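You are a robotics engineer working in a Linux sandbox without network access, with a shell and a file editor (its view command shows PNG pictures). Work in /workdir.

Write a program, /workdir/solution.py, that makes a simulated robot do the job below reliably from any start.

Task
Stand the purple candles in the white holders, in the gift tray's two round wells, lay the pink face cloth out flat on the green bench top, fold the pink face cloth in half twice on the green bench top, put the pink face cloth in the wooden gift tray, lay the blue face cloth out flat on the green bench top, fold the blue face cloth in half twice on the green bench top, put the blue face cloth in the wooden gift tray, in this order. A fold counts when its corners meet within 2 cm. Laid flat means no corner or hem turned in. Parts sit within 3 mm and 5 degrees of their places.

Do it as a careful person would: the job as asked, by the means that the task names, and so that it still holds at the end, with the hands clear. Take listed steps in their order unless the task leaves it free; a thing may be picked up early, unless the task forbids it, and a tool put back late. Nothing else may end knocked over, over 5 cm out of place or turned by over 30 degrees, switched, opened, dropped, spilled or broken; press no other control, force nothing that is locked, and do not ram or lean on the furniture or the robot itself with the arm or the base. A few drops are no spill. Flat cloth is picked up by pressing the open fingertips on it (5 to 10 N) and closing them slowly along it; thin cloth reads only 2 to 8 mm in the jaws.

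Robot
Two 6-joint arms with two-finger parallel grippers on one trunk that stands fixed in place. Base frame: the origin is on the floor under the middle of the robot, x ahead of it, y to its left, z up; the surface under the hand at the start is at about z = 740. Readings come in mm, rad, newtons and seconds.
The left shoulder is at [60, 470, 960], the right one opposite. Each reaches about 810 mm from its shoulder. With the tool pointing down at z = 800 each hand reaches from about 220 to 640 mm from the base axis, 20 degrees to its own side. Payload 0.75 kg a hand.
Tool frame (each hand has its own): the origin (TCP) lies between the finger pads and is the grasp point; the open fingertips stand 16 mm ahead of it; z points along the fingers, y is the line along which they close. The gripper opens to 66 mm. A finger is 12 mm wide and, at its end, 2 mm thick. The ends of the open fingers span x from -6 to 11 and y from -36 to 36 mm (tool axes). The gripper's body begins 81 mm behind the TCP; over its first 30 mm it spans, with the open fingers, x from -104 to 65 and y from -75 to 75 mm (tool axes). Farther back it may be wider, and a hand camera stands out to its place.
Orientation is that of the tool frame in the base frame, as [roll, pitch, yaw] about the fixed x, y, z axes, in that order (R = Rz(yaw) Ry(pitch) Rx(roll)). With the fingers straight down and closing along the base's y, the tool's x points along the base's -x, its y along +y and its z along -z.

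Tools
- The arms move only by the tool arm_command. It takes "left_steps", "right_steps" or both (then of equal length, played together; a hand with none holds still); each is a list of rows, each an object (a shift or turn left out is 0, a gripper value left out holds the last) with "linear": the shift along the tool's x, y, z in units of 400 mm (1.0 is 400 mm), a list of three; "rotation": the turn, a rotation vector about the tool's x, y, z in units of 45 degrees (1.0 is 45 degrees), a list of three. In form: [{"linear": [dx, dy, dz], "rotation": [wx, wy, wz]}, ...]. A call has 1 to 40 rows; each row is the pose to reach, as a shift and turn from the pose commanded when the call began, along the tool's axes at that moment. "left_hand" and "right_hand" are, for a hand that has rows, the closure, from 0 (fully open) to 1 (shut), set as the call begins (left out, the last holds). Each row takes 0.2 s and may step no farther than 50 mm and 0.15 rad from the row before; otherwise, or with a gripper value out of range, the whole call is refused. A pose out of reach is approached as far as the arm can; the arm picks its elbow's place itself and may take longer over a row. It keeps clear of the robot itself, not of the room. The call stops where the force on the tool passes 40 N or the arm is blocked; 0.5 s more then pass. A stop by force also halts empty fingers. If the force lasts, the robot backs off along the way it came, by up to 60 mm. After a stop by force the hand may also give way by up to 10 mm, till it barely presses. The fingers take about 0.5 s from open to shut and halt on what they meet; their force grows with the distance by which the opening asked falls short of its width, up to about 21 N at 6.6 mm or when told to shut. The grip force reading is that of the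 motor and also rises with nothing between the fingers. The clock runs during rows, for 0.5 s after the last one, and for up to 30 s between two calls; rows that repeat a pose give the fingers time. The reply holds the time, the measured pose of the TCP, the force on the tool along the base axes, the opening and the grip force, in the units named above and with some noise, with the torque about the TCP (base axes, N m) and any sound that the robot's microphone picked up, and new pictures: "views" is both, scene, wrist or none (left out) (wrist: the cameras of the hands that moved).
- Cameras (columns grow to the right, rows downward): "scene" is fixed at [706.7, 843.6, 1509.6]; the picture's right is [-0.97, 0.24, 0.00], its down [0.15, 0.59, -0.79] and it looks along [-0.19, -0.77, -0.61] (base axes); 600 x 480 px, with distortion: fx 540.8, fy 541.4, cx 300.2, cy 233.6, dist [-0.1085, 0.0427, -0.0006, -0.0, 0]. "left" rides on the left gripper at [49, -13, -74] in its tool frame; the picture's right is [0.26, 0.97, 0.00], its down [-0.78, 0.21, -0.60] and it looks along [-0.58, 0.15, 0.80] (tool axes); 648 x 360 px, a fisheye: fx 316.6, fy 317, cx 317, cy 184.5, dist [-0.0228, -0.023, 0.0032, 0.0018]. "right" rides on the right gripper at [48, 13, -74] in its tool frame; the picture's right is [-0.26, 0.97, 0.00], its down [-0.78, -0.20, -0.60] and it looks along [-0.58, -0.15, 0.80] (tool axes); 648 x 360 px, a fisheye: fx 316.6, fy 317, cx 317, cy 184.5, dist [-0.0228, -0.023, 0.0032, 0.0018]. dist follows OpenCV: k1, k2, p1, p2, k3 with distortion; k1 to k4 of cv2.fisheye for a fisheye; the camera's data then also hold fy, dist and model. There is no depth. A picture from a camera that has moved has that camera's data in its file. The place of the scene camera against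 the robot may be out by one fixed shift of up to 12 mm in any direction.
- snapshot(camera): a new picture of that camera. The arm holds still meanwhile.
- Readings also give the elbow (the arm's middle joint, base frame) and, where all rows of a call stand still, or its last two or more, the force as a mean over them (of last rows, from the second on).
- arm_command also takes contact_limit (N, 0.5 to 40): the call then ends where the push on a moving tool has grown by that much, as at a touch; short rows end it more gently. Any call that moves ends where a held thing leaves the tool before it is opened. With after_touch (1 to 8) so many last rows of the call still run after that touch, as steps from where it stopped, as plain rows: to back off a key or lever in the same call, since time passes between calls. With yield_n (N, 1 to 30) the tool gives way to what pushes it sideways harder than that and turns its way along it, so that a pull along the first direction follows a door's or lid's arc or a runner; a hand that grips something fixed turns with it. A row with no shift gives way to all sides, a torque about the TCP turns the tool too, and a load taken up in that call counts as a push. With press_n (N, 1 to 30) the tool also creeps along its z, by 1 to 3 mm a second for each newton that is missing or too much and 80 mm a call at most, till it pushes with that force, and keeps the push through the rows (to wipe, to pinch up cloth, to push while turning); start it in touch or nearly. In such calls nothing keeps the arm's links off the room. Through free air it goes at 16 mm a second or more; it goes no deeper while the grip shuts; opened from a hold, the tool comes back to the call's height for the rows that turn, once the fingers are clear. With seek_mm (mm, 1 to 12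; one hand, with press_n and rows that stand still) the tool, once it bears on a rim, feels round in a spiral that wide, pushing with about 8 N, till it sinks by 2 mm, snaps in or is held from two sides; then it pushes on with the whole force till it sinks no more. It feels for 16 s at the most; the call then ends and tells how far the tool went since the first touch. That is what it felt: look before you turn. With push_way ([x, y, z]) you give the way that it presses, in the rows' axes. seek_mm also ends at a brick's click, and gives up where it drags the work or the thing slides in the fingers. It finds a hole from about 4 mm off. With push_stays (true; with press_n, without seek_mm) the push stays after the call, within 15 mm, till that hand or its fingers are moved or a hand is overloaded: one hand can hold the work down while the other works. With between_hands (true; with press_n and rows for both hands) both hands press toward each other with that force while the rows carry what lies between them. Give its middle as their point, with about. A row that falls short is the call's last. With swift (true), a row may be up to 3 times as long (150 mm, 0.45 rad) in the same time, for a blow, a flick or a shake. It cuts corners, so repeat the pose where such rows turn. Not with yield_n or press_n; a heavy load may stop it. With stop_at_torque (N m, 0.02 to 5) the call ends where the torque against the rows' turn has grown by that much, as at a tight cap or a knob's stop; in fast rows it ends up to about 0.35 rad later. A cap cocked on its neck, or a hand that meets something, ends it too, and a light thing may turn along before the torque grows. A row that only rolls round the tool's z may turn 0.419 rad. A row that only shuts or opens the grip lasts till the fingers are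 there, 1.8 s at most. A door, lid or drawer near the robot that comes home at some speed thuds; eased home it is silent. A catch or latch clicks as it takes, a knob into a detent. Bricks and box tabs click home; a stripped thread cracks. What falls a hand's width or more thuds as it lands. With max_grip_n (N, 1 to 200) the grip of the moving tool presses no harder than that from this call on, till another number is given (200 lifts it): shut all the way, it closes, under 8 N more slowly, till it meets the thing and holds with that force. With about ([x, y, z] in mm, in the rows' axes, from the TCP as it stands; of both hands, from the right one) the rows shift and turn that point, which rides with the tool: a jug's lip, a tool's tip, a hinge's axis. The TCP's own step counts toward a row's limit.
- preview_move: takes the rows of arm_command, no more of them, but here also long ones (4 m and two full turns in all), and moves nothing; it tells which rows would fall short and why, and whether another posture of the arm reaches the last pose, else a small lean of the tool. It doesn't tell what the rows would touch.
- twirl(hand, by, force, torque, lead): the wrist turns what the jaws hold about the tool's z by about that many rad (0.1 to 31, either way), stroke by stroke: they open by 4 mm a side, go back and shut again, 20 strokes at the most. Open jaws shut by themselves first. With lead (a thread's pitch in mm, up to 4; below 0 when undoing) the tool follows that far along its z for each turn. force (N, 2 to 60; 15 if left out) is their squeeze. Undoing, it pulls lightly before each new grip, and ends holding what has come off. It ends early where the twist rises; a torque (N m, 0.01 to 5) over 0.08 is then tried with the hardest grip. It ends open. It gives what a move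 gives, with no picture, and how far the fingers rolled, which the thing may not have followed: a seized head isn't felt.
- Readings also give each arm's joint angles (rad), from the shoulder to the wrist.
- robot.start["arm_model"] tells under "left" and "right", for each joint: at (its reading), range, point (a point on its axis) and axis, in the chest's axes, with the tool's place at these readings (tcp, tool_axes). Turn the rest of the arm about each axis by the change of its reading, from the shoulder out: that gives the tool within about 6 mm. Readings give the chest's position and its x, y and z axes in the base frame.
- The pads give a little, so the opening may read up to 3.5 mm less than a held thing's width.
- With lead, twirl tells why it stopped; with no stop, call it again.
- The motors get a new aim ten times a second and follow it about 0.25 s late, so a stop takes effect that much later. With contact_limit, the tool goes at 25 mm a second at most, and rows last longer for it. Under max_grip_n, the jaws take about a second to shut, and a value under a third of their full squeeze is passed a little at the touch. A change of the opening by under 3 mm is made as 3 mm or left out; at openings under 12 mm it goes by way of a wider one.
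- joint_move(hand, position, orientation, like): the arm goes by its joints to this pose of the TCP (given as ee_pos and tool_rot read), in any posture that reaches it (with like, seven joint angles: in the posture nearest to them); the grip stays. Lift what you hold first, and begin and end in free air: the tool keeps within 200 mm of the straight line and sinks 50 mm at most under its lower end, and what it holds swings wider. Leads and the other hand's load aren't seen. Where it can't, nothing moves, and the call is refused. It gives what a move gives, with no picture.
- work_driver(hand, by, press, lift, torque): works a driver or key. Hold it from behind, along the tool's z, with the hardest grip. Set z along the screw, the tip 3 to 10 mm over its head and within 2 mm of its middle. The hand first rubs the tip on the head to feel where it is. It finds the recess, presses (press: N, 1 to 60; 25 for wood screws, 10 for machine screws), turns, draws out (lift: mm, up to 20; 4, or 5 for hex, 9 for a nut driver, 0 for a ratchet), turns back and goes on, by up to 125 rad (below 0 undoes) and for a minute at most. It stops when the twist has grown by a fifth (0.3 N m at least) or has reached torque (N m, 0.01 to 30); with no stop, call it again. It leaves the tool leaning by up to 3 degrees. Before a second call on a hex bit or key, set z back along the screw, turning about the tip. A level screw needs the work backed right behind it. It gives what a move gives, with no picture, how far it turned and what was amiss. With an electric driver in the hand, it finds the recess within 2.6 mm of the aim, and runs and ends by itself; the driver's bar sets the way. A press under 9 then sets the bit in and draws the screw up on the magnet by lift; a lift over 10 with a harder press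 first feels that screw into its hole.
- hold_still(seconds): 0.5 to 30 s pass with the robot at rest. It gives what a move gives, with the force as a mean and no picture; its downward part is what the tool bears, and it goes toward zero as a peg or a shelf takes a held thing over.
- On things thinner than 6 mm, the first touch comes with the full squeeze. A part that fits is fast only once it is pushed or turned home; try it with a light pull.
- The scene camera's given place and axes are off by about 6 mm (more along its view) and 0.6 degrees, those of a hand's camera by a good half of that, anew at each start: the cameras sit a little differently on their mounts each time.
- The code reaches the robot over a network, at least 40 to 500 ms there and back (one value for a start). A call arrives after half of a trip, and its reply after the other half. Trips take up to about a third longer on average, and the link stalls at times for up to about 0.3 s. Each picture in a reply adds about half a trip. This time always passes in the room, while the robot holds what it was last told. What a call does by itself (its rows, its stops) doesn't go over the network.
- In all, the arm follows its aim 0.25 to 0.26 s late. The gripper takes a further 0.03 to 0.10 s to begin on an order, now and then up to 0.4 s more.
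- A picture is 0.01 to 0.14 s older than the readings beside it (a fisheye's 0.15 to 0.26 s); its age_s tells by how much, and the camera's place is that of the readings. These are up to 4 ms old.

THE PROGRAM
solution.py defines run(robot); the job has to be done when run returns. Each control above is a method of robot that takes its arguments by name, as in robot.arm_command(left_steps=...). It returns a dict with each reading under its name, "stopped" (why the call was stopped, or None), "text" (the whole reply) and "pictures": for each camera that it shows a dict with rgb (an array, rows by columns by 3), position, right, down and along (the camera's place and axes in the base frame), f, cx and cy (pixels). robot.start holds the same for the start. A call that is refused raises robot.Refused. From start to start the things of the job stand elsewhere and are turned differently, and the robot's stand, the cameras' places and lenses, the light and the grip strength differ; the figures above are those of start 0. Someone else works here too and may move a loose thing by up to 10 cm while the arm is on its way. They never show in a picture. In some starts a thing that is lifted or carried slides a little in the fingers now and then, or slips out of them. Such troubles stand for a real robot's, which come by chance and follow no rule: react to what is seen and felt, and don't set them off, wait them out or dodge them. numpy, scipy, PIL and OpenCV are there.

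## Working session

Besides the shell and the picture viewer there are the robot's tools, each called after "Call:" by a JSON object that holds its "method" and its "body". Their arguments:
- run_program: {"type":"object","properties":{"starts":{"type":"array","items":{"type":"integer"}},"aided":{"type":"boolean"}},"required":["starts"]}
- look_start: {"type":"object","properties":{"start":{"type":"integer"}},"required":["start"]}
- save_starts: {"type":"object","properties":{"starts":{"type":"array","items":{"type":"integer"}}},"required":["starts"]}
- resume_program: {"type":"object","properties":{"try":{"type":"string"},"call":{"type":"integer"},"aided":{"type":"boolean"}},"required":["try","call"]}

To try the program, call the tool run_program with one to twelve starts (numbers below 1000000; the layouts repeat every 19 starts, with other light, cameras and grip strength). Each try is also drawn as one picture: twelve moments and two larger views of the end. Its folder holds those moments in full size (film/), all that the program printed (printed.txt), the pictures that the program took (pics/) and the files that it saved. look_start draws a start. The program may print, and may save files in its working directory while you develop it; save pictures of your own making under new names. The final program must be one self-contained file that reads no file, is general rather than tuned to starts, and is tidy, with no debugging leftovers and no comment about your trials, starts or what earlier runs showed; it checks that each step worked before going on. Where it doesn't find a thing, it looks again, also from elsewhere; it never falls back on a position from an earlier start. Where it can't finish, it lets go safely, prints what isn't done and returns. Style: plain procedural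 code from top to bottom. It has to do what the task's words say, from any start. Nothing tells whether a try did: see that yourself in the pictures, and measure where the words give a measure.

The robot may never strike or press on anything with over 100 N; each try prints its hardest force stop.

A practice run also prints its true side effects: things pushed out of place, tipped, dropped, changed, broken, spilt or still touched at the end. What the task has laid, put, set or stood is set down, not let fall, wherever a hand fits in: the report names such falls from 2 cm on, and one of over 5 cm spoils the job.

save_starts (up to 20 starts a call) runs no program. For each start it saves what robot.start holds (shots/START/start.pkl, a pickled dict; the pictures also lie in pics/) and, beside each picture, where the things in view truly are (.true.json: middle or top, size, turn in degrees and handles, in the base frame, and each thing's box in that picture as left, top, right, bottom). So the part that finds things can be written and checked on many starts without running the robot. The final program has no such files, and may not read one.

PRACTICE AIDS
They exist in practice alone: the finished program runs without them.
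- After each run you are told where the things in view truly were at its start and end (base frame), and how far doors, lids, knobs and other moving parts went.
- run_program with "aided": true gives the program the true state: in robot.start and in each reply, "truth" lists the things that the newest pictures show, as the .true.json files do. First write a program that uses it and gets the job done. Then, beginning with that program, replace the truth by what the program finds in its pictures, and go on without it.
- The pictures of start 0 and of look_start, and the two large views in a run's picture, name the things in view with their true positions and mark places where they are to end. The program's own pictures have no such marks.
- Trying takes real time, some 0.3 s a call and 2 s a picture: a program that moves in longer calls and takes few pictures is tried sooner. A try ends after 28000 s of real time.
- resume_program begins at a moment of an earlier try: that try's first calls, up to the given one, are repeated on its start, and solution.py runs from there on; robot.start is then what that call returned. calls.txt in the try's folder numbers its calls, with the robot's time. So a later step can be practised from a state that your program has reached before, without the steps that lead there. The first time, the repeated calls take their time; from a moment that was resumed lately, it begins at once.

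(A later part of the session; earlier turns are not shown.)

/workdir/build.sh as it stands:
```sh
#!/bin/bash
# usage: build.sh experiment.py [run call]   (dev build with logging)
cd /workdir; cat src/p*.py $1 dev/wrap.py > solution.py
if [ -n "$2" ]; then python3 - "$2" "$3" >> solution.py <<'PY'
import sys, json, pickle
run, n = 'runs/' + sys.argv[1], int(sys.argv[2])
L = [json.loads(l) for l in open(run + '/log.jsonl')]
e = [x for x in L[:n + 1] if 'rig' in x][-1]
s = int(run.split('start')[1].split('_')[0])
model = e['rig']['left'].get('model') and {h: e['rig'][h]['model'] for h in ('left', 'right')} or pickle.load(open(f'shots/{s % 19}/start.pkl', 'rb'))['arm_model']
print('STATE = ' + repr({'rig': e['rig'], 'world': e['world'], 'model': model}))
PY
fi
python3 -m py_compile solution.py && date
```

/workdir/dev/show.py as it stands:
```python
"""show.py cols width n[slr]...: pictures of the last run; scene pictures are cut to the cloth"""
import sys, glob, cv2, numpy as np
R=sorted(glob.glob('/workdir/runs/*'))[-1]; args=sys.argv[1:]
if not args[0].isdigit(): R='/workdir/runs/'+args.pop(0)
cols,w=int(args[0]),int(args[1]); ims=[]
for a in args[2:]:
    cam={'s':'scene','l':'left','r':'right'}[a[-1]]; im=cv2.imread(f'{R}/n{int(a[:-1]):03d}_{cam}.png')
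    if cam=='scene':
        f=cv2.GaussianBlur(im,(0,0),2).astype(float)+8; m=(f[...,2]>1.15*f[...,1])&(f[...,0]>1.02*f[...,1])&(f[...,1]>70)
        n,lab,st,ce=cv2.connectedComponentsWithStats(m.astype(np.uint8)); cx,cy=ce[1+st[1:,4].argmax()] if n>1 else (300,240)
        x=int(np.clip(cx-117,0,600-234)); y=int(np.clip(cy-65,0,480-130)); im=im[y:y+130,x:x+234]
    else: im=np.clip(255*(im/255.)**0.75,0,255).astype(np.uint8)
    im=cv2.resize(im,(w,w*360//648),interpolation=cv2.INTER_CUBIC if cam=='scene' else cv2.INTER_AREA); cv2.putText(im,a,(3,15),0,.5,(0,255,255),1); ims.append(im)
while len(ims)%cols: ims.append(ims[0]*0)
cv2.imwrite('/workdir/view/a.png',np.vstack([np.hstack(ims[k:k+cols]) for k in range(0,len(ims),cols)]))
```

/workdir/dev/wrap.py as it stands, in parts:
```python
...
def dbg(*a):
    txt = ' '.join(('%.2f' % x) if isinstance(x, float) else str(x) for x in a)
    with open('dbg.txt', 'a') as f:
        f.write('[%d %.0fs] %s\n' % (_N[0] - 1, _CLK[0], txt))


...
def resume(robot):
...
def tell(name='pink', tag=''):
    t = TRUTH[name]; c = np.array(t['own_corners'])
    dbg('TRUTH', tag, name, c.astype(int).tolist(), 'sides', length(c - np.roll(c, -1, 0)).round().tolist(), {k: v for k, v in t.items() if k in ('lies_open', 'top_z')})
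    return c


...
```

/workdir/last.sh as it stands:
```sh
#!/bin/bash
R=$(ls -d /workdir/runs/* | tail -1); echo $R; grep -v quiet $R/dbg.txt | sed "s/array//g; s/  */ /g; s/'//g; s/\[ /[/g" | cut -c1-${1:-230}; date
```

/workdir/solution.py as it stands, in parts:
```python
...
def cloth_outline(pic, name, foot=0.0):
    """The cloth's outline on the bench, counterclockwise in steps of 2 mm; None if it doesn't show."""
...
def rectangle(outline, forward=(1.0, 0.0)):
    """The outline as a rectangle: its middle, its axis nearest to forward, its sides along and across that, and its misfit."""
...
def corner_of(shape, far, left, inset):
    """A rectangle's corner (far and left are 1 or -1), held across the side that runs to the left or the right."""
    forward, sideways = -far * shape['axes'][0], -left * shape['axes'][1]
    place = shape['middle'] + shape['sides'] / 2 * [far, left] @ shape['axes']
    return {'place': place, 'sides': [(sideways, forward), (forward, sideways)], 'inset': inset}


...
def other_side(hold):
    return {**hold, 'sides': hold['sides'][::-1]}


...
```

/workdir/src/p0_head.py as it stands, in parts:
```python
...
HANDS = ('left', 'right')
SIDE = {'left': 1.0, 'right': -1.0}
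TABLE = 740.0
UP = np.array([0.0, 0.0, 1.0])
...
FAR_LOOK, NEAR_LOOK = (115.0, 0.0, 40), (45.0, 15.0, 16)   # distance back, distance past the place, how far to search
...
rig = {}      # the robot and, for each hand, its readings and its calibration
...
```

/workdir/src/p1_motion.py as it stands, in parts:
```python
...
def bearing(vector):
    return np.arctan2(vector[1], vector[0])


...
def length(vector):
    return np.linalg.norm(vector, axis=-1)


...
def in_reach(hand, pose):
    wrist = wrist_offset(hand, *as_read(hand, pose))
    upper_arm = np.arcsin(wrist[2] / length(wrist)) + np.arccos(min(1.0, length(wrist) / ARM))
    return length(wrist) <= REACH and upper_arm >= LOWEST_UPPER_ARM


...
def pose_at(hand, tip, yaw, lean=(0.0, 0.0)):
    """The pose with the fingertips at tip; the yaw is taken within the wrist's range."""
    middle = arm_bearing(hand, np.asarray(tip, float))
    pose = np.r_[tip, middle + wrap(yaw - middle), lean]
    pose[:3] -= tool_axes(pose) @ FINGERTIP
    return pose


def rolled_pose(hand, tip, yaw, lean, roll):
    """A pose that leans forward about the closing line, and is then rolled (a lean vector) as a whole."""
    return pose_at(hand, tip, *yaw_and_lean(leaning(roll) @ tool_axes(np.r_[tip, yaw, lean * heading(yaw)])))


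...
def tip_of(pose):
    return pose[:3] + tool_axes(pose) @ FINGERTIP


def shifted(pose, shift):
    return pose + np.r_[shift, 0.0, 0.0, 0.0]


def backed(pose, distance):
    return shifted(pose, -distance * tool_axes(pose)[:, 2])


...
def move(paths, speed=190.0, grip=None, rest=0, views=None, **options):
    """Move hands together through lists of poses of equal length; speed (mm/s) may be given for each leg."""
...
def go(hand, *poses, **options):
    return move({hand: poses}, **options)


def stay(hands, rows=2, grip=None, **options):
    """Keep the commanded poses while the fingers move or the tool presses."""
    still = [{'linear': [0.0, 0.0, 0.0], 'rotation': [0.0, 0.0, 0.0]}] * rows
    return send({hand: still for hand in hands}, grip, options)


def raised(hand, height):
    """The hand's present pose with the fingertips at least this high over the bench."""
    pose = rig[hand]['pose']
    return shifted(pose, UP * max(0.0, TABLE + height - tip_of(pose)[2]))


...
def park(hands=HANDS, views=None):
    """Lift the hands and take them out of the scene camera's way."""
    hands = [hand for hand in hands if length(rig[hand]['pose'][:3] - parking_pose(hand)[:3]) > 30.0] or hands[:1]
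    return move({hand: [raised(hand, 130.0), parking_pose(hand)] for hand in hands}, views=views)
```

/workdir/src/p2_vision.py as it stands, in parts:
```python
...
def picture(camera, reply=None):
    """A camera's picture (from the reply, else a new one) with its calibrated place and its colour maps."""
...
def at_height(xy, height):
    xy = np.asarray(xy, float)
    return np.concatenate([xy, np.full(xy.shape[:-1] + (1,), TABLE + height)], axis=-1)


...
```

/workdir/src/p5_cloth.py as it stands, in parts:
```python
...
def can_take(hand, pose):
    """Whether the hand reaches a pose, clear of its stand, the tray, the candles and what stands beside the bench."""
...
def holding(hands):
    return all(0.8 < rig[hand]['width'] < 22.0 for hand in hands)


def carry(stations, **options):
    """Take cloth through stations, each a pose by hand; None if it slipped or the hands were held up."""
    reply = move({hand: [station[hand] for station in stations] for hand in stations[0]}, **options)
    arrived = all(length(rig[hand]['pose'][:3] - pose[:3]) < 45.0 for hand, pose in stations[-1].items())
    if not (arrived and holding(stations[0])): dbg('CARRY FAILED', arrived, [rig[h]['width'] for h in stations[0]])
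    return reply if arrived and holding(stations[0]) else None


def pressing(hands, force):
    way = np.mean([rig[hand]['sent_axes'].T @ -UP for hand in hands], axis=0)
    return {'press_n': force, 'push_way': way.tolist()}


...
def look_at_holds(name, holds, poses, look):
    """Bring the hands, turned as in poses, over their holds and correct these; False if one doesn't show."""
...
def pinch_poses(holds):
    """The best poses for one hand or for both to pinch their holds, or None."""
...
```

View /workdir/view/a.png

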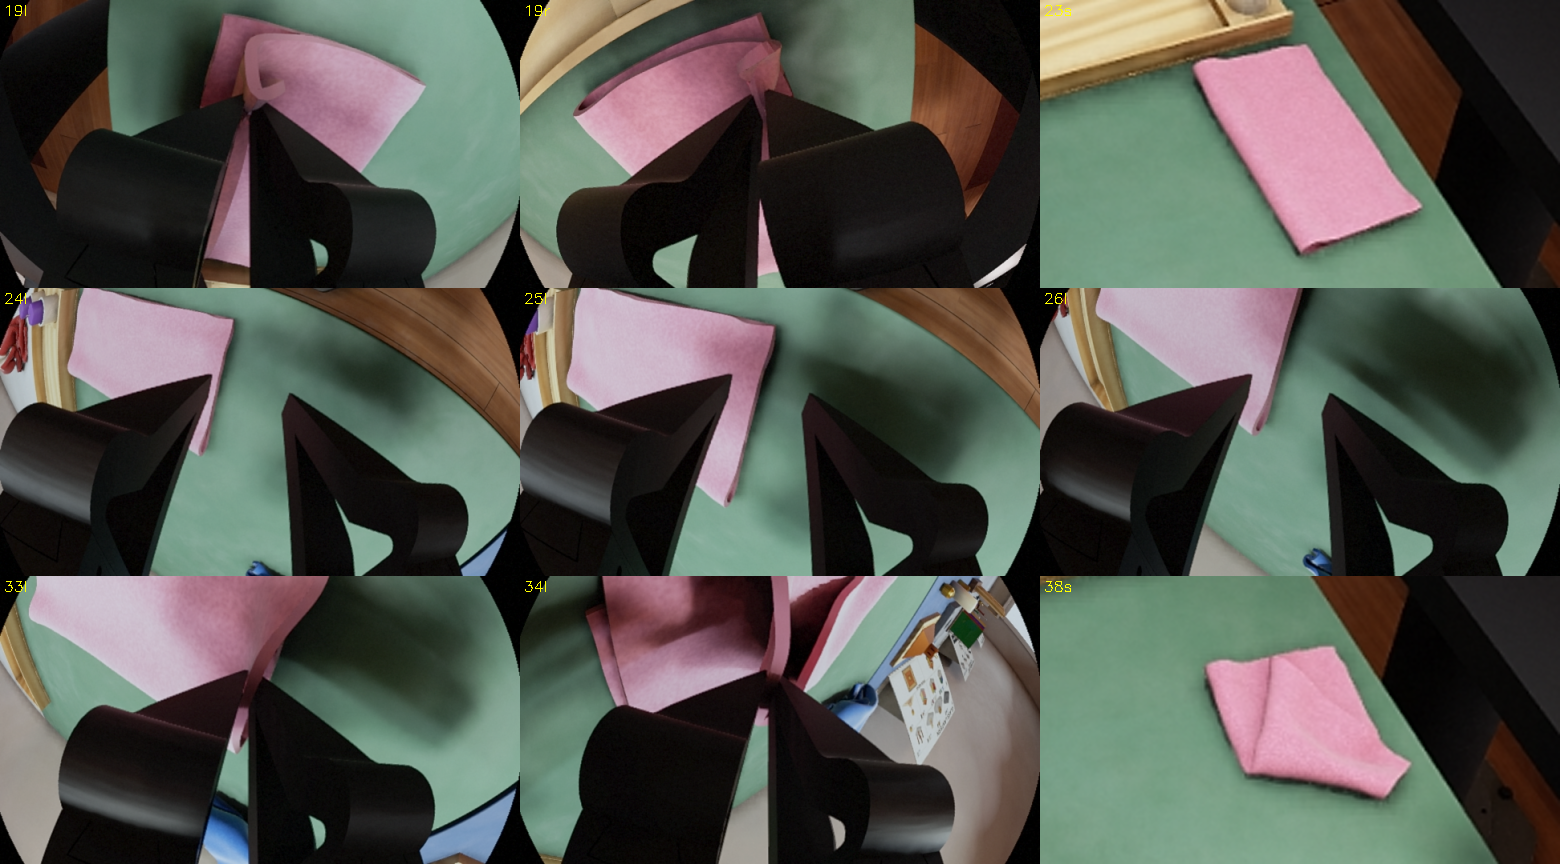

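```bash
cd /workdir/dev && cat t3.py off.py | head -80; python3 - <<'E'
import json
L=[json.loads(l) for l in open('../runs/024_start2/log.jsonl')]
for n in range(14,38):
    e=L[n]; print(n,e['call'],e['kw'], e.get('left_ee_pos'), e.get('left_width'), e.get('left_grip_force'), e.get('left_wrist_force'))
    for t in e.get('truth') or []:
        if t['name'].startswith('pink'): print('     ',t['own_corners'])
E
```

```text
from off import *
def restore(e):
    rig.clear(); world.clear()
    def arr(v):
        if isinstance(v, dict): return {k: arr(x) for k, x in v.items()}
        if isinstance(v, list):
            try: return np.array(v, float) if v and v[0] is not None and not isinstance(v[0], str) else v
            except Exception: return v
        return v
    rig.update(arr(e['rig'])); world.update(arr(e['world']))
    world['filled'] = e['world'].get('filled')
    take_readings(e)
if __name__ == '__main__':
    run = sys.argv[1]; L = load(run); ims = []
    for n in map(int, sys.argv[3:]):
        e = L[n]; restore(e); cam = [c for c in e['pics'] if c != 'scene'][0]
        pic = picture(cam, reply_of(run, L, n))
        im = cv2.resize(pic['rgb'][:, :, ::-1].copy(), None, fx=2, fy=2, interpolation=cv2.INTER_CUBIC)
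        im = np.clip(255*(im/255.)**0.7,0,255).astype(np.uint8)
        ims.append(im[60:660, 300:1000])
    tile(ims, int(sys.argv[2]))
"""offline helpers: load the program's parts with a fake robot"""
import sys, json, pickle, glob, numpy as np, cv2
np.set_printoptions(precision=2, suppress=True, linewidth=160)
NS = {}
VERBOSE = [False]
def dbg(*a, **k):
    if VERBOSE[0]: print(*a)
NS['dbg'] = dbg; NS['dump'] = lambda *a, **k: None
for f in sorted(glob.glob('/workdir/src/p*.py')):
    exec(compile(open(f).read(), f, 'exec'), NS)
globals().update({k: v for k, v in NS.items() if not k.startswith('__')})
class Fake:
    def __init__(s, start): s.start = start
    def hold_still(s, seconds): return s.start
def start_of(s):
    return pickle.load(open(f'/workdir/shots/{s % 19}/start.pkl', 'rb'))
def truth_of(s):
    T = {}
    for c in ('scene', 'left', 'right'):
        for t in json.load(open(f'/workdir/shots/{s % 19}/pics/000_{c}.true.json'))['things']:
            t.pop('box', None)
            if t not in T.setdefault(t['name'], []): T[t['name']].append(t)
    return T
def load(run):
    return [json.loads(l) for l in open(f'{run}/log.jsonl')]
def reply_of(run, L, n):
    r = dict(L[n]); r['pictures'] = {}
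    for cam, d in r['pics'].items():
        c = {k: (np.array(v) if isinstance(v, list) else v) for k, v in d.items()}
        c['rgb'] = cv2.imread(f'{run}/n{n:03d}_{cam}.png')[:, :, ::-1].copy()
        r['pictures'][cam] = c
    return r
def draw(pic, pts, col=(0, 0, 255), im=None, k=1):
    im = cv2.resize(pic['rgb'][:, :, ::-1].copy(), None, fx=k, fy=k, interpolation=cv2.INTER_CUBIC) if im is None else im
    for p in project(pic, np.asarray(pts).reshape(-1, 3)):
        cv2.circle(im, (int(round((p[0] + .5) * k - .5)), int(round((p[1] + .5) * k - .5))), 1, col, -1)
    return im
def tile(ims, cols, out='/workdir/view/a.png'):
    h, w = max(i.shape[0] for i in ims), max(i.shape[1] for i in ims)
    ims = [np.pad(i, ((0, h - i.shape[0]), (0, w - i.shape[1]), (0, 0))) for i in ims]
    while len(ims) % cols: ims.append(ims[0] * 0)
    cv2.imwrite(out, np.vstack([np.hstack(ims[k:k + cols]) for k in range(0, len(ims), cols)]))
14 arm_command {'views': 'wrist', 'left_steps': 20, 'left_hand': 0.5454545454545454, 'right_steps': 20, 'right_hand': 0.5454545454545454} [547.3, 210.1, 852.0] 30.4 0.0 [5.0, -2.3, 4.7]
      [[544.0, -76.0, 743.0], [290.0, -73.0, 748.0], [287.0, 174.0, 748.0], [541.0, 179.0, 751.0]]
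15 arm_command {'views': 'wrist', 'left_steps': 6, 'left_hand': 0.5454545454545454, 'right_steps': 6, 'right_hand': 0.5454545454545454} [539.8, 175.3, 797.5] 30.4 0.1 [-1.8, 1.6, 2.8]
      [[544.0, -76.0, 743.0], [290.0, -73.0, 748.0], [287.0, 174.0, 748.0], [541.0, 179.0, 751.0]]
16 arm_command {'left_steps': 5, 'right_steps': 5} [538.2, 158.5, 758.8] 30.3 0.0 [-11.7, 6.8, 8.1]
      [[547.0, -73.0, 743.0], [290.0, -75.0, 748.0], [287.0, 174.0, 748.0], [540.0, 177.0, 753.0]]
17 arm_command {'press_n': 6.0, 'push_way': [0.3281241575023256, -0.010606091627503162, 0.9372441994549274], 'left_steps': 7, 'right_steps': 7} [538.7, 158.2, 758.3] 30.6 0.8 [-8.5, 5.7, 9.7]
      [[550.0, -70.0, 743.0], [292.0, -77.0, 748.0], [287.0, 175.0, 748.0], [540.0, 177.0, 753.0]]
18 arm_command {'press_n': 6.0, 'push_way': [0.3281241575023256, -0.010606091627503162, 0.9372441994549274], 'left_steps': 4, 'left_hand': 1.0, 'right_steps': 4, 'right_hand': 1.0} [538.2, 155.4, 758.7] 3.2 29.2 [-10.5, 5.4, 9.5]
      [[547.0, -65.0, 743.0], [321.0, -80.0, 747.0], [313.0, 177.0, 747.0], [548.0, 170.0, 748.0]]
19 arm_command {'views': 'wrist', 'left_steps': 16, 'right_steps': 16} [331.4, 152.0, 792.0] 3.2 28.8 [2.0, -3.7, 3.0]
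      [[330.0, -70.0, 773.0], [321.0, -80.0, 748.0], [312.0, 177.0, 747.0], [340.0, 167.0, 783.0]]
20 arm_command {'left_steps': 5, 'right_steps': 5} [318.8, 153.4, 768.5] 3.4 28.6 [0.6, -0.6, 6.8]
      [[326.0, -70.0, 762.0], [322.0, -80.0, 745.0], [304.0, 171.0, 742.0], [327.0, 169.0, 760.0]]
21 arm_command {'left_steps': 2, 'left_hand': 0.5454545454545454, 'right_steps': 2, 'right_hand': 0.5454545454545454} [316.6, 155.8, 765.0] 30.4 0.1 [-0.9, 0.3, 2.5]
      [[310.0, -64.0, 779.0], [321.0, -79.0, 747.0], [304.0, 175.0, 747.0], [300.0, 172.0, 782.0]]
22 arm_command {'left_steps': 2, 'right_steps': 2} [317.6, 155.7, 814.3] 30.4 0.1 [-1.4, 3.5, -7.2]
      [[292.0, -71.0, 743.0], [321.0, -79.0, 743.0], [304.0, 176.0, 743.0], [280.0, 177.0, 747.0]]
23 arm_command {'views': 'scene', 'left_steps': 17, 'right_steps': 17} [241.9, 443.3, 1015.5] 30.4 0.0 [2.4, 0.1, -4.1]
      [[292.0, -71.0, 743.0], [321.0, -79.0, 743.0], [304.0, 176.0, 743.0], [280.0, 177.0, 747.0]]
24 arm_command {'views': 'wrist', 'left_steps': 11, 'left_hand': 0.5454545454545454} [286.3, 247.1, 850.9] 30.4 0.1 [2.5, -0.4, 6.1]
      [[292.0, -71.0, 743.0], [321.0, -79.0, 743.0], [304.0, 176.0, 743.0], [280.0, 177.0, 747.0]]
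25 arm_command {'views': 'wrist', 'left_steps': 5, 'left_hand': 0.5454545454545454} [300.6, 204.3, 792.7] 30.4 0.1 [-4.8, 4.7, 5.1]
      [[292.0, -71.0, 743.0], [321.0, -79.0, 743.0], [304.0, 176.0, 743.0], [280.0, 177.0, 747.0]]
26 arm_command {'views': 'wrist', 'left_steps': 6, 'left_hand': 0.5454545454545454} [340.0, 209.0, 790.9] 30.4 0.1 [1.3, -1.1, 1.9]
      [[292.0, -71.0, 743.0], [321.0, -79.0, 743.0], [304.0, 176.0, 743.0], [280.0, 177.0, 747.0]]
27 arm_command {'left_steps': 5, 'left_hand': 0.18181818181818177} [339.8, 164.5, 770.4] 54.3 0.0 [-7.2, 7.1, 13.2]
      [[292.0, -71.0, 743.0], [321.0, -79.0, 743.0], [304.0, 176.0, 743.0], [281.0, 178.0, 747.0]]
28 arm_command {'press_n': 4.0, 'push_way': [0.2693142455973782, 0.5112713096718855, 0.8161320267118006], 'left_steps': 8} [340.3, 164.4, 770.3] 54.0 0.1 [-3.8, 3.6, 1.7]
      [[292.0, -71.0, 743.0], [321.0, -79.0, 743.0], [304.0, 176.0, 743.0], [281.0, 178.0, 747.0]]
29 arm_command {'press_n': 4.0, 'push_way': [0.2693142455973782, 0.5112713096718855, 0.8161320267118006], 'left_steps': 3, 'left_hand': 0.31818181818181823} [338.7, 163.3, 768.8] 45.1 0.0 [-4.3, 6.5, 4.6]
      [[292.0, -71.0, 743.0], [321.0, -79.0, 743.0], [303.0, 174.0, 743.0], [280.0, 176.0, 747.0]]
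30 arm_command {'press_n': 4.0, 'push_way': [0.2679116820877258, 0.49577022871970217, 0.8260963690249105], 'left_steps': 4, 'left_hand': 0.4545454545454546} [339.9, 160.4, 766.1] 35.5 0.1 [-4.6, 5.1, 17.7]
      [[292.0, -71.0, 743.0], [321.0, -79.0, 743.0], [306.0, 170.0, 743.0], [282.0, 174.0, 747.0]]
31 arm_command {'press_n': 4.0, 'push_way': [0.2418934357314913, 0.5819955365803987, 0.7763818397866543], 'left_steps': 4, 'left_hand': 0.5757575757575757} [341.1, 159.2, 764.5] 27.3 0.1 [-0.2, 3.0, 11.1]
      [[292.0, -72.0, 743.0], [321.0, -79.0, 743.0], [310.0, 165.0, 743.0], [287.0, 172.0, 747.0]]
32 arm_command {'press_n': 4.0, 'push_way': [0.21456941025345194, 0.696969068457034, 0.6842470941097385], 'left_steps': 4, 'left_hand': 1.0} [338.9, 159.5, 758.2] 4.0 29.5 [-3.4, 2.9, 9.9]
      [[292.0, -72.0, 743.0], [321.0, -79.0, 743.0], [308.0, 157.0, 743.0], [286.0, 162.0, 743.0]]
33 arm_command {'views': 'both', 'left_steps': 10} [362.2, 337.1, 785.7] 2.5 29.1 [7.5, -2.9, -7.3]
      [[283.0, 97.0, 743.0], [311.0, 84.0, 743.0], [316.0, 336.0, 744.0], [305.0, 345.0, 772.0]]
34 arm_command {'views': 'wrist', 'left_steps': 18} [340.9, 129.5, 803.5] 2.3 28.7 [-5.0, 12.9, 4.5]
      [[283.0, 98.0, 743.0], [312.0, 85.0, 743.0], [285.0, 286.0, 748.0], [283.0, 133.0, 781.0]]
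35 arm_command {'left_steps': 6} [338.8, 94.3, 778.7] 2.3 28.9 [-6.0, 15.2, 4.4]
      [[283.0, 97.0, 743.0], [312.0, 85.0, 743.0], [276.0, 252.0, 743.0], [280.0, 101.0, 757.0]]
36 arm_command {'left_steps': 2, 'left_hand': 0.6060606060606061} [338.8, 94.4, 778.7] 26.4 0.1 [-3.5, 7.6, 1.3]
      [[284.0, 97.0, 743.0], [312.0, 85.0, 743.0], [273.0, 252.0, 743.0], [281.0, 100.0, 752.0]]
37 arm_command {'left_steps': 5} [336.0, 69.3, 831.7] 26.4 0.0 [7.0, -17.5, -4.4]
      [[284.0, 97.0, 743.0], [312.0, 85.0, 743.0], [273.0, 252.0, 743.0], [281.0, 100.0, 752.0]]
```

```bash
cd /workdir/dev && python3 - <<'E'
import json,glob
for r in ['013','014','015','016']:
    run=glob.glob(f'../runs/{r}_*')[0]
    L=[json.loads(l) for l in open(run+'/log.jsonl')]
    print(run)
    for n,e in enumerate(L[:13]):
        c=[t['own_corners'] for t in e.get('truth') or [] if t['name'].startswith('pink')]
        print(n,{k:(round(v,2) if isinstance(v,float) else v) for k,v in e['kw'].items() if k in('left_hand','press_n','left_steps','max_grip_n')}, e.get('left_ee_pos'), e.get('left_width'),e.get('right_width'), [[int(x) for x in p] for p in c[0]] if c else '')
E
```

```text
../runs/013_start2
0 {} [244.2, 448.6, 1006.1] 39.6 40.2 [[545, -62, 743], [287, -75, 746], [280, 182, 752], [530, 192, 750]]
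1 {} [244.3, 448.8, 1006.6] 39.6 40.2 [[545, -62, 743], [287, -75, 746], [280, 182, 752], [530, 192, 750]]
2 {'left_steps': 2} [246.7, 453.7, 1002.9] 39.6 40.2 [[545, -62, 743], [287, -75, 746], [280, 182, 752], [530, 192, 750]]
3 {'left_steps': 19, 'left_hand': 0.39} [522.0, 179.9, 853.1] 39.6 40.2 [[545, -62, 743], [287, -75, 746], [280, 182, 752], [530, 192, 750]]
4 {'left_steps': 3} [519.8, 179.2, 786.3] 39.6 40.2 [[545, -62, 743], [287, -75, 746], [280, 182, 752], [530, 192, 750]]
5 {'left_steps': 5} [519.7, 175.7, 758.3] 40.0 40.2 [[545, -62, 743], [287, -75, 746], [281, 182, 752], [530, 189, 751]]
6 {'left_steps': 3, 'left_hand': 1.0} [518.8, 171.3, 758.2] 4.2 0.0 [[557, -60, 743], [300, -67, 747], [313, 190, 751], [520, 183, 751]]
7 {'left_steps': 8} [403.6, 177.8, 839.1] 3.9 0.0 [[542, 15, 743], [311, -71, 747], [295, 186, 751], [404, 189, 832]]
8 {'left_steps': 7} [305.4, 169.8, 794.0] 3.9 0.0 [[493, 42, 743], [312, -71, 747], [292, 186, 751], [305, 180, 787]]
9 {'left_steps': 4} [292.2, 168.8, 766.6] 3.9 0.0 [[486, 44, 743], [313, -70, 747], [286, 185, 745], [292, 179, 760]]
10 {'left_steps': 2, 'left_hand': 0.39} [291.0, 168.2, 766.0] 39.9 40.0 [[487, 46, 743], [313, -70, 747], [286, 186, 747], [273, 176, 771]]
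11 {'left_steps': 3} [291.6, 167.4, 811.9] 39.9 40.0 [[487, 46, 743], [313, -70, 747], [285, 186, 747], [273, 175, 772]]
12 {'left_steps': 18} [242.6, 447.6, 1004.5] 39.9 40.0 [[487, 46, 743], [313, -70, 747], [285, 186, 747], [273, 175, 772]]
../runs/014_start2
0 {} [244.2, 448.6, 1006.1] 39.6 40.2 [[545, -62, 743], [287, -75, 746], [280, 182, 752], [530, 192, 750]]
1 {} [244.3, 448.8, 1006.6] 39.6 40.2 [[545, -62, 743], [287, -75, 746], [280, 182, 752], [530, 192, 750]]
2 {'left_steps': 2} [246.7, 453.7, 1002.9] 39.6 40.2 [[545, -62, 743], [287, -75, 746], [280, 182, 752], [530, 192, 750]]
3 {'left_steps': 22, 'left_hand': 0.39} [521.6, 179.7, 777.6] 39.6 40.2 [[545, -62, 743], [287, -75, 746], [280, 182, 752], [530, 192, 750]]
4 {'left_steps': 3} [519.8, 178.2, 758.4] 39.9 40.3 [[547, -60, 743], [289, -75, 747], [280, 182, 752], [529, 192, 750]]
5 {'press_n': 6, 'left_steps': 6} [519.9, 178.3, 758.2] 39.9 40.4 [[550, -54, 743], [293, -77, 748], [279, 181, 752], [529, 192, 750]]
../runs/015_start2
0 {} [244.2, 448.6, 1006.1] 39.6 40.2 [[545, -62, 743], [287, -75, 746], [280, 182, 752], [530, 192, 750]]
1 {} [244.3, 448.8, 1006.6] 39.6 40.2 [[545, -62, 743], [287, -75, 746], [280, 182, 752], [530, 192, 750]]
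2 {'left_steps': 2} [246.7, 453.7, 1002.9] 39.6 40.2 [[545, -62, 743], [287, -75, 746], [280, 182, 752], [530, 192, 750]]
3 {'left_steps': 22, 'left_hand': 0.39} [521.4, 179.5, 777.9] 39.6 40.2 [[545, -62, 743], [287, -75, 746], [280, 182, 752], [530, 192, 750]]
4 {'left_steps': 3} [519.9, 178.0, 758.4] 39.9 40.2 [[546, -60, 743], [288, -75, 747], [280, 182, 752], [529, 192, 750]]
5 {'press_n': 6, 'left_steps': 6} [520.2, 177.9, 758.2] 40.0 40.4 [[548, -56, 743], [293, -77, 747], [279, 181, 752], [529, 192, 750]]
6 {'press_n': 6, 'left_steps': 4, 'left_hand': 1.0} [520.3, 176.7, 758.2] 4.2 3.6 [[542, -49, 742], [308, -74, 747], [296, 184, 752], [521, 189, 750]]
7 {'left_steps': 3} [508.0, 178.9, 775.9] 3.9 3.6 [[525, -60, 757], [308, -74, 746], [296, 183, 752], [509, 192, 767]]
8 {'left_steps': 2} [524.2, 179.1, 760.5] 4.0 3.6 [[543, -59, 752], [309, -73, 746], [302, 185, 752], [525, 192, 752]]
9 {'left_steps': 2, 'left_hand': 0.39} [526.8, 180.4, 760.7] 40.0 39.6 [[565, -57, 744], [309, -73, 746], [301, 185, 752], [533, 196, 747]]
10 {'left_steps': 2} [523.0, 182.9, 785.1] 40.0 39.6 [[566, -56, 743], [309, -73, 746], [301, 185, 752], [548, 193, 747]]
11 {'left_steps': 6, 'left_hand': 0.39} [534.2, 178.0, 789.0] 40.0 39.6 [[566, -56, 743], [309, -73, 746], [301, 185, 752], [548, 193, 747]]
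12 {'left_steps': 5} [539.2, 176.2, 780.1] 40.0 39.6 [[566, -56, 743], [309, -73, 746], [301, 185, 752], [548, 193, 747]]
../runs/016_start2
0 {} [244.2, 448.6, 1006.1] 39.6 40.2 [[545, -62, 743], [287, -75, 746], [280, 182, 752], [530, 192, 750]]
1 {} [244.3, 448.8, 1006.6] 39.6 40.2 [[545, -62, 743], [287, -75, 746], [280, 182, 752], [530, 192, 750]]
2 {'left_steps': 2} [246.1, 453.7, 1007.2] 39.6 40.2 [[545, -62, 743], [287, -75, 746], [280, 182, 752], [530, 192, 750]]
3 {'left_steps': 19, 'left_hand': 0.55} [528.7, 180.5, 789.4] 29.6 30.2 [[545, -62, 743], [287, -75, 746], [280, 182, 752], [530, 192, 750]]
4 {'left_steps': 3} [526.3, 181.0, 759.5] 29.6 30.2 [[545, -62, 743], [287, -75, 746], [280, 182, 752], [529, 193, 749]]
5 {'press_n': 6.0, 'left_steps': 6} [528.3, 180.3, 758.1] 30.0 30.4 [[546, -61, 744], [289, -75, 747], [280, 182, 752], [530, 192, 748]]
6 {'press_n': 6.0, 'left_steps': 4, 'left_hand': 1.0} [529.1, 178.5, 759.2] 3.2 2.0 [[543, -50, 745], [309, -76, 746], [299, 181, 751], [528, 187, 753]]
7 {'left_steps': 15} [334.8, 167.9, 788.6] 2.3 1.4 [[353, -68, 774], [301, -74, 746], [295, 183, 751], [334, 176, 782]]
8 {'left_steps': 6} [307.6, 170.5, 767.5] 2.3 1.3 [[317, -63, 755], [300, -73, 746], [292, 183, 750], [306, 178, 761]]
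9 {'left_steps': 2, 'left_hand': 0.55} [306.7, 171.2, 765.6] 30.4 30.3 [[319, -54, 757], [305, -70, 746], [294, 185, 748], [302, 184, 754]]
10 {'left_steps': 3} [305.3, 173.1, 816.4] 30.4 30.3 [[311, -68, 754], [303, -72, 746], [293, 184, 751], [298, 182, 756]]
11 {'left_steps': 20} [242.7, 446.2, 1012.3] 30.4 30.3 [[311, -68, 754], [303, -72, 746], [293, 184, 751], [298, 182, 756]]
12 {'left_steps': 13, 'left_hand': 0.45} [354.2, 195.8, 782.8] 36.4 30.3 [[311, -68, 754], [303, -72, 746], [293, 184, 751], [298, 182, 756]]
```

```bash
cd /workdir/dev && cat > lg.py <<'E'
"""lg.py RUN first last [hand] [name]: calls with the true corners"""
import json,glob,sys
run=glob.glob(f'/workdir/runs/{sys.argv[1]}*')[0]; a,b=int(sys.argv[2]),int(sys.argv[3]); name=sys.argv[5] if len(sys.argv)>5 else 'pink'
L=[json.loads(l) for l in open(run+'/log.jsonl')]; last=None
for n,e in list(enumerate(L))[a:b+1]:
    c=[t['own_corners'] for t in e.get('truth') or [] if t['name'].startswith(name)]
    s=' '.join('%d,%d,%d'%(p[0],p[1],p[2]-740) for p in c[0]) if c else ''
    hs=[h for h in ('left','right') if h+'_steps' in e['kw'] and (len(sys.argv)<5 or sys.argv[4] in (h[0],'b'))]
    print(n,'P%g'%e['kw']['press_n'] if 'press_n' in e['kw'] else '', ' '.join('%s %d,%d,%.0f W%.1f'%(h[0],*(e[h+'_ee_pos'][:2]),e[h+'_ee_pos'][2]-740,e[h+'_width']) for h in hs), '|', s if s!=last else '='); last=s
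E
for r in 017 018 019 020; do echo == $r; python3 lg.py $r 2 22; done
```

```text
== 017
2  l 247,454,266 W30.4 | 311,-68,14 303,-72,6 293,184,11 298,182,16
3  l 356,189,50 W36.4 | =
4  l 355,191,22 W36.4 | =
5 P6 l 354,191,18 W36.5 | 311,-68,14 303,-72,6 293,184,11 299,182,16
6 P6 l 355,190,20 W5.3 | 307,-50,14 300,-58,6 297,199,11 306,201,19
7  l 349,288,27 W4.2 | 285,52,14 277,44,6 291,299,10 301,301,29
8  l 348,289,27 W36.1 | 285,52,14 277,44,6 289,299,10 294,304,12
9  l 348,290,85 W36.1 | 285,52,14 277,44,6 289,299,10 294,304,13
10  l 338,54,40 W36.1 | =
11  l 337,50,22 W36.1 | =
12 P6 l 337,49,19 W34.8 | 285,51,14 277,44,6 289,299,10 294,304,13
13 P6 l 340,46,20 W4.0 | 290,42,25 282,33,11 286,287,10 292,291,13
14  l 336,174,108 W3.6 | 289,183,106 280,180,104 286,287,10 292,291,13
15  l 342,257,69 W3.6 | 297,271,58 288,266,60 286,287,10 292,291,12
16  l 345,291,36 W3.6 | 298,301,27 291,297,27 286,290,9 292,294,12
17  l 346,292,35 W23.7 | 298,304,17 288,294,20 285,290,8 292,294,11
18  l 343,332,97 W23.7 | 297,304,13 287,294,19 285,290,7 292,294,10
19  l 245,453,267 W23.7 | =
== 018
2  l 245,454,264 W23.7 | 297,304,13 287,294,19 285,290,7 292,294,10
3  r 351,149,39 W50.3 | =
4  r 356,158,33 W50.3 | =
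5  r 359,177,26 W50.2 | =
6  r 358,176,24 W7.9 | 297,302,14 287,291,19 285,290,8 292,294,11
7  r 357,154,146 W7.9 | 311,188,24 299,189,41 303,163,9 305,179,16
8  r 602,-198,175 W7.5 | 613,-130,57 614,-118,79 584,-130,41 602,-126,47
9  r 593,-193,85 W7.5 | 615,-128,8 639,-107,7 581,-127,13 602,-127,17
10  r 582,-195,54 W7.5 | 616,-128,8 639,-107,7 581,-127,11 602,-128,9
11  r 581,-195,54 W31.5 | 616,-128,8 640,-107,7 582,-127,12 602,-127,11
12  r 575,-197,48 W31.6 | 616,-128,8 641,-107,8 581,-127,12 602,-127,11
13  r 257,-456,276 W31.5 | 616,-128,8 648,-109,12 581,-126,10 602,-127,10
== 019
2  l 245,454,264 W23.7 | 297,304,13 287,294,19 285,290,7 292,294,10
3  r 351,153,40 W56.3 | =
4  r 357,174,37 W56.3 | =
5 P4 r 357,175,28 W56.2 | 297,304,13 286,293,18 285,290,7 292,294,10
6  r 357,176,25 W7.9 | 297,300,14 286,289,19 285,290,8 291,294,11
7  r 355,124,151 W7.9 | 312,159,28 303,161,44 300,118,15 297,144,22
8  r 618,-68,158 W7.8 | 579,-41,37 570,-39,53 587,-91,19 578,-68,26
9  r 613,-174,90 W7.8 | 549,-71,39 536,-83,48 523,-80,39 534,-75,38
10  r 617,-260,46 W7.8 | 547,-154,19 535,-166,23 520,-171,14 532,-162,18
11  r 617,-255,38 W7.8 | 546,-152,19 534,-163,23 519,-168,14 531,-159,18
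12  r 617,-251,40 W29.6 | 546,-152,19 534,-163,23 519,-169,14 531,-160,18
13  r 617,-275,97 W29.8 | 545,-156,19 533,-167,23 518,-172,14 530,-163,18
14  r 252,-451,281 W29.8 | =
== 020
2  l 247,454,266 W30.4 | 311,-68,14 303,-72,6 293,184,11 298,182,16
3  l 349,187,50 W36.4 | =
4  l 346,188,24 W36.4 | =
5 P6 l 346,188,21 W36.1 | 311,-68,14 303,-72,6 292,184,11 298,182,16
6 P6 l 347,187,21 W4.7 | 310,-65,14 301,-68,6 296,189,12 301,186,19
7  l 362,349,41 W3.2 | 299,113,14 290,111,6 310,357,27 314,351,34
8  l 355,231,111 W2.3 | 299,114,14 290,111,6 289,250,19 307,221,94
9  l 350,161,77 W2.3 | 299,114,14 290,111,6 282,224,3 304,154,54
10  l 347,116,37 W2.3 | 298,113,11 290,111,6 276,203,3 296,121,20
11  l 347,116,37 W24.3 | 298,113,11 290,111,6 276,203,3 297,121,17
12  l 341,102,90 W24.3 | 298,113,11 290,111,6 276,203,3 297,121,16
13  l 241,452,271 W24.3 | =
14  r 349,126,41 W44.3 | 298,113,11 290,111,6 276,203,3 297,120,16
15  r 349,135,31 W44.3 | 299,117,12 291,114,6 276,205,3 300,123,17
16 P6 r 350,138,29 W44.1 | 301,118,12 293,115,7 276,206,3 302,124,17
17 P6 r 351,140,19 W5.2 | 305,131,16 296,127,7 276,210,3 307,134,21
18  r 347,105,136 W3.0 | 295,124,13 286,122,6 267,124,64 302,98,105
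19  r 458,-77,161 W3.0 | 364,25,3 384,102,7 375,-75,91 417,-86,130
20  r 456,-174,92 W3.0 | 375,28,3 421,100,8 368,-124,39 417,-187,56
21  r 454,-246,37 W3.0 | 366,-42,3 435,42,7 365,-191,27 415,-266,8
22  r 454,-245,38 W27.7 | 366,-42,3 435,42,6 366,-191,27 419,-269,8
```

```bash
cd /workdir && cat > dev/x.py <<'E'
MOVES = 7


def take_ridge(poses, opening, force=7.0):
    hands = list(poses)
    move({hand: [raised(hand, 30.0)] + [shifted(pose, UP * height) for height in (30.0, 12.0, 0.0)] for hand, pose in poses.items()},
         speed=[120.0, 140.0, 100.0, 40.0], grip=opening)
    stay(hands, 6, **pressing(hands, force))
    heights = {hand: tip_of(rig[hand]['pose'])[2] - TABLE for hand in hands}
    tell('pink', 'pressed')
    stay(hands, 5, grip=0.0, **pressing(hands, force))
    for hand in hands: dbg('ridge', hand, poses[hand], 'z %.1f' % heights[hand], tip_of(rig[hand]['pose']) - tip_of(poses[hand]), 'W', rig[hand]['width'])
    tell('pink', 'shut')
    return holding(hands)


DRAPE = [(215.0, 135.0, 0.0), (150.0, 100.0, 0.1), (95.0, 68.0, 0.35), (45.0, 38.0, 0.6), (0.0, 14.0, 0.7)]


def fold_once(name, shape):
    holds = {hand: corner_of(shape, -1, SIDE[hand], 30.0) for hand in HANDS}
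    poses = pinch_poses(holds)
    for look in (FAR_LOOK, NEAR_LOOK):
        if not look_at_holds(name, holds, poses, look):
            return False
    dbg('near corners', [h['place'] for h in holds.values()])
    for hold in holds.values():
        hold['place'] = hold['place'] + (shape['sides'][0] / 2 - 3.0) * shape['axes'][0]
    if not take_ridge(pinch_poses(holds), 52.0):
        return False
    line = tip_of(rig['left']['pose']) - tip_of(rig['right']['pose'])
    across = 50.0

    def station(back, height, roll):
        return {hand: rolled_pose(hand, at_height([355.0 + back, across + SIDE[hand] * length(line) / 2], height), -SIDE[hand] * np.pi / 2,
                                  0.3 if hand == 'left' else 0.45, np.array([roll, 0.0])) for hand in HANDS}
    for s in DRAPE: dbg('reach', [(in_reach(h, p), can_take(h, p)) for h, p in station(*s).items()])
    carry([{hand: raised(hand, 140.0) for hand in HANDS}], speed=130.0, rest=2, views='both'); tell(name, 'hung')
    dbg('W', [rig[h]['width'] for h in HANDS])
    carry([station(*DRAPE[0])], speed=130.0, rest=2); tell(name, 'start')
    carry([station(*s) for s in DRAPE[1:]], speed=120.0, rest=1, views='both'); tell(name, 'down')
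    dbg('W', [rig[h]['width'] for h in HANDS], [tip_of(rig[h]['pose']) for h in HANDS])
    stay(HANDS, 2, grip=30.0); tell(name, 'open')
    move({hand: [backed(rig[hand]['pose'], 35.0), shifted(backed(rig[hand]['pose'], 35.0), UP * 40.0)] for hand in HANDS}, speed=100.0)
    return True


def fold_again(name, shape):
    hand, hold = 'left', other_side(corner_of(shape, -1, 1, 60.0))
    yaw = bearing(shape['axes'][0])
    view = {hand: pose_at(hand, at_height(hold['place'], 0.0), yaw)}
    if not all(look_at_holds(name, {hand: hold}, view, look) for look in (FAR_LOOK, NEAR_LOOK)):
        return False
    middle = hold['place'] + shape['sides'] / 2 * [1, -1] @ shape['axes']
    dbg('corner', hold['place'], 'middle', middle)
    if not take_ridge({hand: pose_at(hand, at_height(middle, 0.0), yaw)}, 66.0, 8.0):
        return False

    def station(back, height, roll):
        return {hand: rolled_pose(hand, at_height([380.0, 210.0 - back], height + 4.0), 0.0, 0.0, np.array([0.0, -roll]))}
    for s in DRAPE: dbg('reach', [(in_reach(h, p), can_take(h, p)) for h, p in station(*s).items()])
    carry([{hand: raised(hand, 145.0)}], speed=130.0, rest=2, views='both'); tell(name, 'hung')
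    dbg('W', rig[hand]['width'])
    carry([station(*DRAPE[0])], speed=130.0, rest=2); tell(name, 'start')
    carry([station(*s) for s in DRAPE[1:]], speed=120.0, rest=1, views='both'); tell(name, 'down')
    dbg('W', rig[hand]['width'], tip_of(rig[hand]['pose']))
    stay([hand], 2, grip=36.0); tell(name, 'open')
    go(hand, backed(rig[hand]['pose'], 35.0), shifted(backed(rig[hand]['pose'], 35.0), UP * 40.0), speed=100.0)
    return True


def run(robot):
    resume(robot)
    for step in (fold_once, fold_again, None):
        pic = picture('scene', park(views='scene'))
        tell('pink')
        shape = rectangle(cloth_outline(pic, 'pink'))
        dbg('SHAPE', shape['sides'], 'misfit %.0f' % shape['misfit'], shape['middle'])
        if step is None or not step('pink', shape):
            break
E
./build.sh dev/x.py 024_start2 13; tail -3 runs/024_start2/calls.txt; grep -n "" runs/024_start2/calls.txt | sed -n 140,147p | cut -c1-150
```

```text
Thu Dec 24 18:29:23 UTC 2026
200 444.4 s arm_command
201 446.0 s arm_command
202 447.1 s arm_command
140:140 273.8 s arm_command
141:141 277.3 s arm_command
142:142 279.5 s arm_command
143:143 280.6 s arm_command
144:144 285.0 s arm_command
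145:145 290.1 s arm_command
146:146 292.5 s arm_command
147:147 294.7 s arm_command
```

Call:
{"method": "resume_program", "body": {"try": "012_start2", "call": 145, "aided": true}}

```text
start 2: the program ran to its end; ended at 346 s after 24 calls; force stops 0; side effects: none; picture: runs/025_start2/film.png
truly, at the start (base frame, mm): white votive holder middle [308.0, 42.0, 764.0], turned 18.0 degrees; purple votive candle middle [405.0, 85.0, 774.0], turned -106.0 degrees; white votive holder middle [488.0, 143.0, 764.0], turned 86.0 degrees; purple votive candle middle [314.0, 142.0, 774.0], turned -60.0 degrees; pink face cloth middle [415.0, 354.0, 757.0], its own corners [[428.0, 440.0, 743.0], [383.0, 326.0, 743.0], [424.0, 343.0, 773.0], [509.0, 442.0, 743.0]], 39% lying open; green bench top top [599.0, 95.0, 740.0], turned -90.0 degrees; wooden gift tray top [526.0, -190.0, 745.0], turned -90.0 degrees; blue face cloth middle [601.0, 400.0, 767.0], its own corners [[591.0, 471.0, 743.0], [598.0, 367.0, 743.0], [560.0, 294.0, 743.0], [654.0, 396.0, 772.0]], 20% lying open; wooden gift tray middle [494.0, -190.0, 757.0], turned -90.0 degrees
truly, at the end (base frame, mm): white votive holder middle [295.0, -248.0, 769.0], turned -45.0 degrees; purple votive candle middle [296.0, -248.0, 785.0], turned -168.0 degrees; white votive holder middle [288.0, -165.0, 774.0], turned 11.0 degrees; purple votive candle middle [283.0, -166.0, 789.0], turned -120.0 degrees; pink face cloth middle [380.0, 182.0, 753.0], its own corners [[446.0, 124.0, 755.0], [447.0, 113.0, 747.0], [448.0, 122.0, 743.0], [436.0, 150.0, 742.0]], 28% lying open; green bench top top [599.0, 95.0, 740.0], turned -90.0 degrees; wooden gift tray top [489.0, -201.0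, 745.0], turned -89.0 degrees; blue face cloth middle [601.0, 400.0, 767.0], its own corners [[591.0, 471.0, 743.0], [598.0, 367.0, 743.0], [560.0, 294.0, 743.0], [654.0, 396.0, 772.0]], 20% lying open; lantern knob middle [359.0, 590.0, 754.0], turned 90.0 degrees; cream pillar candle middle [359.0, 665.0, 778.0], turned -90.0 degrees; red t-shirt middle [505.0, -538.0, 771.0], its own corners (two of the hem, then the upper outer ends) [[434.0, -540.0, 741.0], [496.0, -539.0, 742.0], [534.0, -634.0, 741.0], [447.0, -458.0, 746.0]], the middle of its top edge [588.0, -536.0, 743.0], 19% lying open; wooden gift tray middle [457.0, -202.0, 757.0], turned -89.0 degrees; lantern roof middle [519.0, 655.0, 776.0], turned -90.0 degrees
real 276 s
```

```bash
cd /workdir && ./last.sh 200
```

```text
/workdir/runs/025_start2
[2 286s] TRUTH pink [[545, -62, 743], [287, -75, 746], [280, 182, 752], [530, 192, 750]] sides [258.0, 257.0, 250.0, 255.0] {top_z: 752.0, lies_open: 1.0}
[2 286s] SHAPE [258.5 259.7] misfit 9 [415.6 57.1]
[4 293s] near corners [([281.7, 178.1]), ([288.2, -74.4])]
[6 299s] TRUTH pressed pink [[545, -62, 743], [288, -75, 747], [281, 182, 752], [530, 192, 750]] sides [257.0, 257.0, 249.0, 255.0] {top_z: 752.0, lies_open: 1.0}
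[7 301s] ridge left [411.9 153.8 756.3 -1.5 0. -0.2] z 4.0 [1.6 -0.4 3.9] W 7.80
[7 301s] ridge right [416.3 -40.6 756.3 1.6 -0. 0.2] z 0.9 [2.9 -0.7 0.8] W 7.70
[7 301s] TRUTH shut pink [[524, -63, 743], [310, -75, 746], [302, 182, 752], [508, 190, 750]] sides [214.0, 257.0, 206.0, 254.0] {top_z: 763.0, lies_open: 0.86}
[7 301s] reach [(np.False_, np.False_), (np.False_, np.False_)]
[7 301s] reach [(np.True_, np.True_), (np.True_, np.True_)]
[7 301s] reach [(np.True_, np.True_), (np.True_, np.True_)]
[7 301s] reach [(np.True_, np.True_), (np.True_, np.False_)]
[7 301s] reach [(np.True_, np.True_), (np.True_, np.False_)]
[8 304s] TRUTH hung pink [[437, -64, 773], [404, -68, 759], [399, 188, 761], [420, 182, 770]] sides [36.0, 256.0, 24.0, 247.0] {top_z: 887.0, lies_open: 0.12}
[8 304s] W [7.2, 5.9]
[9 306s] SHORT right row 6 (row 6: the arm is stretched; short by 17.0 mm and 0.017 rad)
[9 306s] TRUTH start pink [[573, -63, 799], [530, -64, 781], [548, 171, 758], [567, 164, 769]] sides [47.0, 237.0, 23.0, 229.0] {top_z: 911.0, lies_open: 0.15}
[10 310s] TRUTH down pink [[462, -76, 749], [469, -77, 743], [459, 179, 743], [448, 173, 757]] sides [9.0, 256.0, 19.0, 250.0] {top_z: 790.0, lies_open: 0.47}
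[10 310s] W [7.2, 4.7] [([353.7, 138.7, 758.8]), ([376.6, -47.2, 783. ])]
[11 311s] TRUTH open pink [[461, -75, 749], [468, -77, 743], [459, 179, 743], [449, 174, 757]] sides [9.0, 256.0, 18.0, 249.0] {top_z: 789.0, lies_open: 0.5}
[13 319s] TRUTH pink [[461, -75, 749], [468, -77, 743], [459, 179, 743], [449, 174, 757]] sides [9.0, 256.0, 18.0, 249.0] {top_z: 757.0, lies_open: 0.52}
[13 319s] SHAPE [132.9 263.4] misfit 8 [404.4 43.8]
[15 324s] corner [336. 176.9] middle [405.4 46.8]
[17 329s] TRUTH pressed pink [[461, -77, 749], [468, -78, 743], [460, 179, 743], [449, 173, 757]] sides [9.0, 257.0, 19.0, 250.0] {top_z: 757.0, lies_open: 0.52}
[18 332s] ridge left [408.4 46.9 756. 0. 0. 0. ] z 5.2 [2.9 -2. 5.3] W 8.30
[18 332s] TRUTH shut pink [[464, -55, 749], [472, -58, 743], [462, 154, 743], [452, 148, 757]] sides [10.0, 212.0, 18.0, 204.0] {top_z: 780.0, lies_open: 0.41}
[18 332s] reach [(np.False_, np.False_)]
[18 332s] reach [(np.True_, np.True_)]
[18 332s] reach [(np.True_, np.True_)]
[18 332s] reach [(np.True_, np.True_)]
[18 332s] reach [(np.True_, np.True_)]
[19 335s] TRUTH hung pink [[467, 27, 784], [464, 41, 767], [466, 51, 770], [457, 69, 781]] sides [22.0, 11.0, 23.0, 43.0] {top_z: 904.0, lies_open: 0.11}
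[19 335s] W 8.20
[20 336s] TRUTH start pink [[441, -15, 787], [438, -3, 770], [440, 5, 773], [431, 22, 784]] sides [21.0, 9.0, 22.0, 38.0] {top_z: 907.0, lies_open: 0.11}
[21 340s] TRUTH down pink [[446, 125, 755], [447, 113, 747], [448, 122, 743], [436, 151, 742]] sides [14.0, 10.0, 31.0, 31.0] {top_z: 783.0, lies_open: 0.26}
[21 340s] W 8.10 [378.6 213.4 763.4]
[22 342s] TRUTH open pink [[446, 124, 755], [447, 113, 747], [448, 122, 743], [436, 150, 742]] sides [14.0, 10.0, 30.0, 31.0] {top_z: 776.0, lies_open: 0.27}
[24 346s] TRUTH pink [[446, 124, 755], [447, 113, 747], [448, 122, 743], [436, 150, 742]] sides [14.0, 10.0, 30.0, 31.0] {top_z: 774.0, lies_open: 0.28}
[24 346s] SHAPE [137.5 137.9] misfit 11 [382.7 170.6]
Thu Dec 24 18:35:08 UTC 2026
```

```bash
cd /workdir && python3 dev/show.py 3 480 8s 10s 13s 19s 21s 24s 10l 19l 21l
```

```text
(no output)
```

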